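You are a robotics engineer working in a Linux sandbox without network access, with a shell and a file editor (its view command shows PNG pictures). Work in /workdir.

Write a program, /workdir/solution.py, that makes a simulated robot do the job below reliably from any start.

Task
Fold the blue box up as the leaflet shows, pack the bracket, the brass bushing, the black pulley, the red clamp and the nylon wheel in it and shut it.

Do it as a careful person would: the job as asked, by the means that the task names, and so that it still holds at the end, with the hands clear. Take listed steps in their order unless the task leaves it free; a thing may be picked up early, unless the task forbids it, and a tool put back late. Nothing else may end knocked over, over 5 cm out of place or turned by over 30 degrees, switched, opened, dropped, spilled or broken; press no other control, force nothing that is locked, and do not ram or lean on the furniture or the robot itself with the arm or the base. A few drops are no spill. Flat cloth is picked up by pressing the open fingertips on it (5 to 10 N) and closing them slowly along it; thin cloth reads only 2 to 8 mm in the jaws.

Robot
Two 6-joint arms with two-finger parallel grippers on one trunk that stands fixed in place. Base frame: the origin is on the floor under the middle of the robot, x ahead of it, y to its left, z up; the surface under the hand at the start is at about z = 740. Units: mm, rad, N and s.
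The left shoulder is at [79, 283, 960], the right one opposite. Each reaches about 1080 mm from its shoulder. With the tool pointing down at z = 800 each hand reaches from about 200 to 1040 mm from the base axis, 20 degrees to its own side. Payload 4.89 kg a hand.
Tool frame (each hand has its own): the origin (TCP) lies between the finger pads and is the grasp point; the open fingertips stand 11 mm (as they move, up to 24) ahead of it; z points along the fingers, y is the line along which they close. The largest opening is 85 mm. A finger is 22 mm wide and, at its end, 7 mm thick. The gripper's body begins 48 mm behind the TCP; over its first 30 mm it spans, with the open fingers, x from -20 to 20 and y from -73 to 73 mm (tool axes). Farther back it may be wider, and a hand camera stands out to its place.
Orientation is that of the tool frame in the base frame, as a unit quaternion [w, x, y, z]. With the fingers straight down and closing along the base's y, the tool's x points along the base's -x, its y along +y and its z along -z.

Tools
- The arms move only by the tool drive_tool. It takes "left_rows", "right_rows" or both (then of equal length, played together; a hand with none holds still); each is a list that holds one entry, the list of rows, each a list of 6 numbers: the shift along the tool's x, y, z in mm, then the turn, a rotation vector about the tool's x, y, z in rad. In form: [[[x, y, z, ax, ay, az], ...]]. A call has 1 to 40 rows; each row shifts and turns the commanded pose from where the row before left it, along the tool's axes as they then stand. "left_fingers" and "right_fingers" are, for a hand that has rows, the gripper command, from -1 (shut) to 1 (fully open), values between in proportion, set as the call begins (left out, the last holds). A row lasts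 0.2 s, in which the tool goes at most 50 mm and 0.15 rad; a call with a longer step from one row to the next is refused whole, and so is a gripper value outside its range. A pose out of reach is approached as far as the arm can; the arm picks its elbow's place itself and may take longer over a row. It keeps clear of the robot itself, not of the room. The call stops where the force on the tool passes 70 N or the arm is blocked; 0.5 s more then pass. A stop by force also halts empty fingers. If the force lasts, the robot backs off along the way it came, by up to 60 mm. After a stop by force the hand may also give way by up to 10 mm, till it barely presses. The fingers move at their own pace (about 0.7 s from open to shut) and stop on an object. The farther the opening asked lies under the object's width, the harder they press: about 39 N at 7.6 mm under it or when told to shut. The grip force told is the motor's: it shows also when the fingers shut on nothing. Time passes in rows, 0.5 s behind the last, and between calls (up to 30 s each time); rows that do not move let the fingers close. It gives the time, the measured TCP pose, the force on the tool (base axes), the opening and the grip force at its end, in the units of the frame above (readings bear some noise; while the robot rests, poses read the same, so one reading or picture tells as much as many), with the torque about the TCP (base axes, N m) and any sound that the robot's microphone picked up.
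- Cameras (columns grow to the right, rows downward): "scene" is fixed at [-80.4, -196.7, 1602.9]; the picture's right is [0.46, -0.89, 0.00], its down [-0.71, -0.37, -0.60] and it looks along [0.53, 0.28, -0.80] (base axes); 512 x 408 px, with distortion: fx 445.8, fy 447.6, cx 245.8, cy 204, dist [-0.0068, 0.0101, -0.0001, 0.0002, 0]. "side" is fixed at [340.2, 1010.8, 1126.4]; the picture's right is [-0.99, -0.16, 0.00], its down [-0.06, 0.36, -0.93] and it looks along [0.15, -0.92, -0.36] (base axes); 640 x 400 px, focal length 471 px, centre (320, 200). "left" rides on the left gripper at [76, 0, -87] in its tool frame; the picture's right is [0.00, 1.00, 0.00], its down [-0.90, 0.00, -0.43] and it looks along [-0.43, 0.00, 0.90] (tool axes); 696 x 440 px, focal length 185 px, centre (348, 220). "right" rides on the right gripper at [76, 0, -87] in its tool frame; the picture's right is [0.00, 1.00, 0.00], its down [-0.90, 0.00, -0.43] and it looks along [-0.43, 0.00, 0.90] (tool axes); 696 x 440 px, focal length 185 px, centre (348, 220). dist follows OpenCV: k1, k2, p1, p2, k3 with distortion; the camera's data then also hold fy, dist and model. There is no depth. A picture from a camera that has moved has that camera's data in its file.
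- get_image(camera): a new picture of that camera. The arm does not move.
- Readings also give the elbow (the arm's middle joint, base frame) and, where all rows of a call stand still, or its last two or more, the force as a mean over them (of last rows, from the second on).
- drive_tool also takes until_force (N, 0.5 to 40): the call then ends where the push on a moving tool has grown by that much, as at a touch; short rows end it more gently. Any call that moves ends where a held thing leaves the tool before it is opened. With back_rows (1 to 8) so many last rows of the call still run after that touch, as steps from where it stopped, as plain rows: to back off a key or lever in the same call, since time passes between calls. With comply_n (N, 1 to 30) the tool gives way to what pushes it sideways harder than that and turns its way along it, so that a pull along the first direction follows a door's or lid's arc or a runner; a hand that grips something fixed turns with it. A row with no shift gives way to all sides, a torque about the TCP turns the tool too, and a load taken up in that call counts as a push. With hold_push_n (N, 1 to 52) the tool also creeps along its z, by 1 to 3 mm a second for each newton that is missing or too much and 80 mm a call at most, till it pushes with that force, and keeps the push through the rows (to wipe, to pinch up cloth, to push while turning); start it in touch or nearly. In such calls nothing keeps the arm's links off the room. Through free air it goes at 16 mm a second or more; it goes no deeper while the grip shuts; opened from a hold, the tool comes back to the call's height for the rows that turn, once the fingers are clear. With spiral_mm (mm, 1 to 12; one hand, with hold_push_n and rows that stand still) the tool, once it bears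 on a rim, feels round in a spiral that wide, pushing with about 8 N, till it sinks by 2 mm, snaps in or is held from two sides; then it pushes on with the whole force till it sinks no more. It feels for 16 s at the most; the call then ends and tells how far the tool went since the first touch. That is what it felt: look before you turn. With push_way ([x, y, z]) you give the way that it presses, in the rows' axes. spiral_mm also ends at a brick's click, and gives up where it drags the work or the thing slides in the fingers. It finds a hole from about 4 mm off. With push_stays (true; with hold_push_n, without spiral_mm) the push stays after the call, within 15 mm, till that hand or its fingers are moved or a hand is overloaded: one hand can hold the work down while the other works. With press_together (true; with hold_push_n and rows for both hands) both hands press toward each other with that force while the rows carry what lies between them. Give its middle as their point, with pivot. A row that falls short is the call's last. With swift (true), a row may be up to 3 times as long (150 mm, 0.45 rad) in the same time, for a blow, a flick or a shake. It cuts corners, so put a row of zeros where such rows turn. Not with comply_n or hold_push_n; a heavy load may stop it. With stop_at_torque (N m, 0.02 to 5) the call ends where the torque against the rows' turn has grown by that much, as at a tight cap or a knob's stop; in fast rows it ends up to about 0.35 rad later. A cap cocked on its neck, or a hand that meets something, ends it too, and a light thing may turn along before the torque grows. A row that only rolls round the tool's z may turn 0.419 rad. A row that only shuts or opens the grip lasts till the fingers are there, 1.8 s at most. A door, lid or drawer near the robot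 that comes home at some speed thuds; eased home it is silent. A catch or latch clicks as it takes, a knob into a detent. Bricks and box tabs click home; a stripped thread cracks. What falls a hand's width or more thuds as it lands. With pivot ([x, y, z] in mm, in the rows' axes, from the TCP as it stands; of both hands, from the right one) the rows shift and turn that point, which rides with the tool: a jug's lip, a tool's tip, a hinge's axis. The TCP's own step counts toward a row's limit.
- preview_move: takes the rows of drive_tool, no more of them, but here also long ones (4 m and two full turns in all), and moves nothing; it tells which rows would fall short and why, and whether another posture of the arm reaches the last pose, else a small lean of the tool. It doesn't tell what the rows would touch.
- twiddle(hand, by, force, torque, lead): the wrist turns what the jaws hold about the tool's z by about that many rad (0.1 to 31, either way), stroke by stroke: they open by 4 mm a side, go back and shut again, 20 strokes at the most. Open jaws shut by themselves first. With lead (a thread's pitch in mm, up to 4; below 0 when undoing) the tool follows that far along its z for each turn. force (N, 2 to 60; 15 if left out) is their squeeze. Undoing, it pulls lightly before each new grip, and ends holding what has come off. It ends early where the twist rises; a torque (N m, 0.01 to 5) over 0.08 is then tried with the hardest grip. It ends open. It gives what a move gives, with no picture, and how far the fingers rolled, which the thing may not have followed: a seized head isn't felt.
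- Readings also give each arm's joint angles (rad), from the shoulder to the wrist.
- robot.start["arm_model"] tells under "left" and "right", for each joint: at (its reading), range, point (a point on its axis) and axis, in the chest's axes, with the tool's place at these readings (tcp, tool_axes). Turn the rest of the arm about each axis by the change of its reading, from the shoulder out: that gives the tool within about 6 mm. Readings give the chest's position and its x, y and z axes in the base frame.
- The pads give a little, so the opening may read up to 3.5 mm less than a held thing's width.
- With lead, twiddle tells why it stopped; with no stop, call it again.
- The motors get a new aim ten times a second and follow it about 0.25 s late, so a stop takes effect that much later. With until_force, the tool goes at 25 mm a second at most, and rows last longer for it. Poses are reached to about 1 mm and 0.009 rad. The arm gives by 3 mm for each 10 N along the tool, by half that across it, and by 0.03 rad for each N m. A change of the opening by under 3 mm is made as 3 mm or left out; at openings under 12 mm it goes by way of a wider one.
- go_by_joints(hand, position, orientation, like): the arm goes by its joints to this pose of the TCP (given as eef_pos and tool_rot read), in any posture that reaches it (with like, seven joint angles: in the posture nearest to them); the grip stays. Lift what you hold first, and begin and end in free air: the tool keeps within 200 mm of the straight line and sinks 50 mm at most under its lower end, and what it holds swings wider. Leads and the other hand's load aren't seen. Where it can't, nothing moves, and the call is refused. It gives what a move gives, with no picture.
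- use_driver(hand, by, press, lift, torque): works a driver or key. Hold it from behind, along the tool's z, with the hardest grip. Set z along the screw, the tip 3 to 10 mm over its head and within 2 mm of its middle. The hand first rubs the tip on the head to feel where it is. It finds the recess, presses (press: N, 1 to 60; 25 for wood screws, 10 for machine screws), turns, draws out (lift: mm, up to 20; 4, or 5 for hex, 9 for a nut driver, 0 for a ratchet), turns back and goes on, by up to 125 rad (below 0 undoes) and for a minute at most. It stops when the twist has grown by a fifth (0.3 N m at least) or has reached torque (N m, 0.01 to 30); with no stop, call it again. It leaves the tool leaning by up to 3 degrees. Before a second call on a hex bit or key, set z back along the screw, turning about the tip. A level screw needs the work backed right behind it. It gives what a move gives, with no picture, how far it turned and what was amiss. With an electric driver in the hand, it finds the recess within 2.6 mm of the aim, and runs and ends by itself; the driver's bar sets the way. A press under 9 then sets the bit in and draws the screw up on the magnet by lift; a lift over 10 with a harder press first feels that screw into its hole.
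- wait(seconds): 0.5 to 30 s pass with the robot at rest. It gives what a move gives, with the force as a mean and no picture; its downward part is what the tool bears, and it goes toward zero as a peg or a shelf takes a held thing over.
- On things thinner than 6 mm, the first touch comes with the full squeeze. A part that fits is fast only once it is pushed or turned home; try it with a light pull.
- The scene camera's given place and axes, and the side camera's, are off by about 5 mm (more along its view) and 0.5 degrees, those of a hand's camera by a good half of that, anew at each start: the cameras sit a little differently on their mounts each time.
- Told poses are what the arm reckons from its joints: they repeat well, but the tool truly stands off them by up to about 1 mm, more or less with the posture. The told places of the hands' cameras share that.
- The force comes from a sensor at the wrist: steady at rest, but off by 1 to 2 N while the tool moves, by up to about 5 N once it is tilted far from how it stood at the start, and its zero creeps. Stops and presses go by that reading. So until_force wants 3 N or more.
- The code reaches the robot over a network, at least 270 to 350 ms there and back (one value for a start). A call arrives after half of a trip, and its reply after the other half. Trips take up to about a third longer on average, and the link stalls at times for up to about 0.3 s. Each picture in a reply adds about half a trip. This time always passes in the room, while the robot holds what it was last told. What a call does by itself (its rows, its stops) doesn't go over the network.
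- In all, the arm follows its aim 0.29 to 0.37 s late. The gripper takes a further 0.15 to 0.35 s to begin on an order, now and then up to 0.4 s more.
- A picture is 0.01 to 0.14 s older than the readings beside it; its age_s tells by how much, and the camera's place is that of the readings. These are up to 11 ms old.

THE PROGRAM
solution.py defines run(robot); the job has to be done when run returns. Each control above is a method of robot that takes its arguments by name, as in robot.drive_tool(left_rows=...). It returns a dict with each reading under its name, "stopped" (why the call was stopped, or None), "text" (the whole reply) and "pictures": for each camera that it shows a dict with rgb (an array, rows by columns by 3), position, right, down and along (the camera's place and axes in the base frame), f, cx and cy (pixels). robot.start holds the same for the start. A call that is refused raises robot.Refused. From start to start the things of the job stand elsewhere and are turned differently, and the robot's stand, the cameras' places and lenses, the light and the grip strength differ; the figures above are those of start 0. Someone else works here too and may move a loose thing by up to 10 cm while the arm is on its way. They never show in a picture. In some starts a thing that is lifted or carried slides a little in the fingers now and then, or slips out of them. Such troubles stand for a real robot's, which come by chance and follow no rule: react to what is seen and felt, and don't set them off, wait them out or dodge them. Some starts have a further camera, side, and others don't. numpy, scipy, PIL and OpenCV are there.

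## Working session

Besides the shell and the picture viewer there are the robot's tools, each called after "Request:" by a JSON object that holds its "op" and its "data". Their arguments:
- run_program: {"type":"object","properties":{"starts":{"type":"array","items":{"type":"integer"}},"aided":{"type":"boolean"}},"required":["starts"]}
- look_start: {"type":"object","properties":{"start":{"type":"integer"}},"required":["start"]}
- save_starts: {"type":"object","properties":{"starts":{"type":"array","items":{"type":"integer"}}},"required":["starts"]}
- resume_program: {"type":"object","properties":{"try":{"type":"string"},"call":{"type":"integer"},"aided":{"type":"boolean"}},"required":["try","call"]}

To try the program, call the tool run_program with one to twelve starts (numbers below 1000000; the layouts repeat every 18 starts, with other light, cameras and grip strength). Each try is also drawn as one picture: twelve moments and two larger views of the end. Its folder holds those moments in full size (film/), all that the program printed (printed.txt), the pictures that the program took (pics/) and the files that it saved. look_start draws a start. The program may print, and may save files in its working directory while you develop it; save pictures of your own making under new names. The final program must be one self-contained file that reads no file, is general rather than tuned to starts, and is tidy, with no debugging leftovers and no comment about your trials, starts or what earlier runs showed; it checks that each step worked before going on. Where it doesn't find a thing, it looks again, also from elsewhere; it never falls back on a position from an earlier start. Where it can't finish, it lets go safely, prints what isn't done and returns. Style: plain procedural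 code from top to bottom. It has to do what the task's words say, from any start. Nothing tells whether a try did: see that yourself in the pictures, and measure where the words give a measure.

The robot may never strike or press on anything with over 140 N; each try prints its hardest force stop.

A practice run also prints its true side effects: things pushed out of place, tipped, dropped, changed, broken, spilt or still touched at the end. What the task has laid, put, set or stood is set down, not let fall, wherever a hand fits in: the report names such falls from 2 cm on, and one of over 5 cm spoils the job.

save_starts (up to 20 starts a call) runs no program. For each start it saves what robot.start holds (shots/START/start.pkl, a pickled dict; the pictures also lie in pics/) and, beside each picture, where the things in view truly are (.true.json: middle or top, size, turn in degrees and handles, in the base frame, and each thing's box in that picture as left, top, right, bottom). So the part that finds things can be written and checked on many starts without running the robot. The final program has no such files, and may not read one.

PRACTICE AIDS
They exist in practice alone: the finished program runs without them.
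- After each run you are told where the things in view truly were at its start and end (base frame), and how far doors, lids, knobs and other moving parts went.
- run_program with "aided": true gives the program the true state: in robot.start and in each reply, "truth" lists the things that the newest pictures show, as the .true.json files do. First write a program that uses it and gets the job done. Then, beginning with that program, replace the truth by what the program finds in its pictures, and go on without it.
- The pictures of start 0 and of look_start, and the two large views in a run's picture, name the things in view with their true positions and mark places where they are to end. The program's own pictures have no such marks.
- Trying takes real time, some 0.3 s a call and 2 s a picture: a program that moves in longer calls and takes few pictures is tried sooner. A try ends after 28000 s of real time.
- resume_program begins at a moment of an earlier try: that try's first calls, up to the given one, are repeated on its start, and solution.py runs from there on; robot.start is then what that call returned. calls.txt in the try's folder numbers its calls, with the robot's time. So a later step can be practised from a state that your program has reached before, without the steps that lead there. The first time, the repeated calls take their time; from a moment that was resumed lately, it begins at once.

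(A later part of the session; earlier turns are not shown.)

View /workdir/tmp/o2.png

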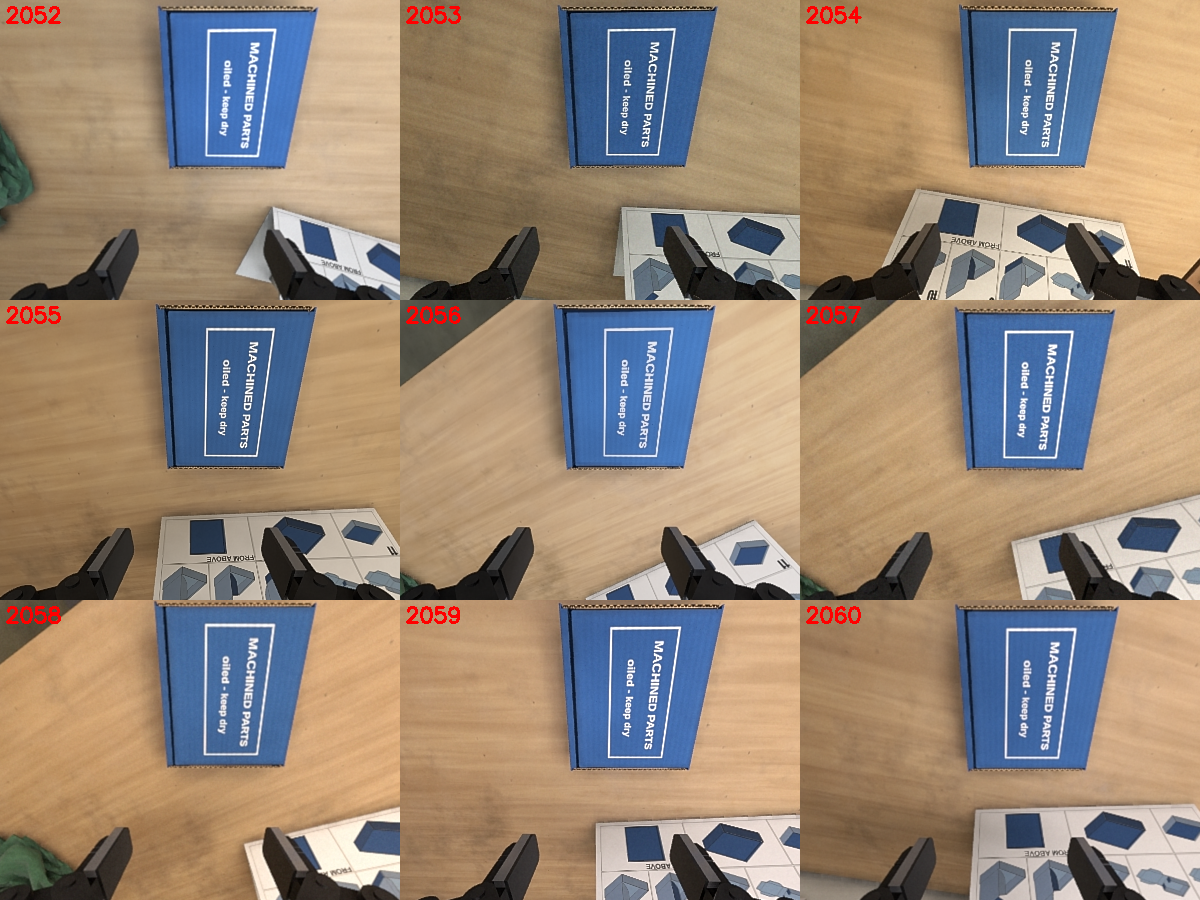

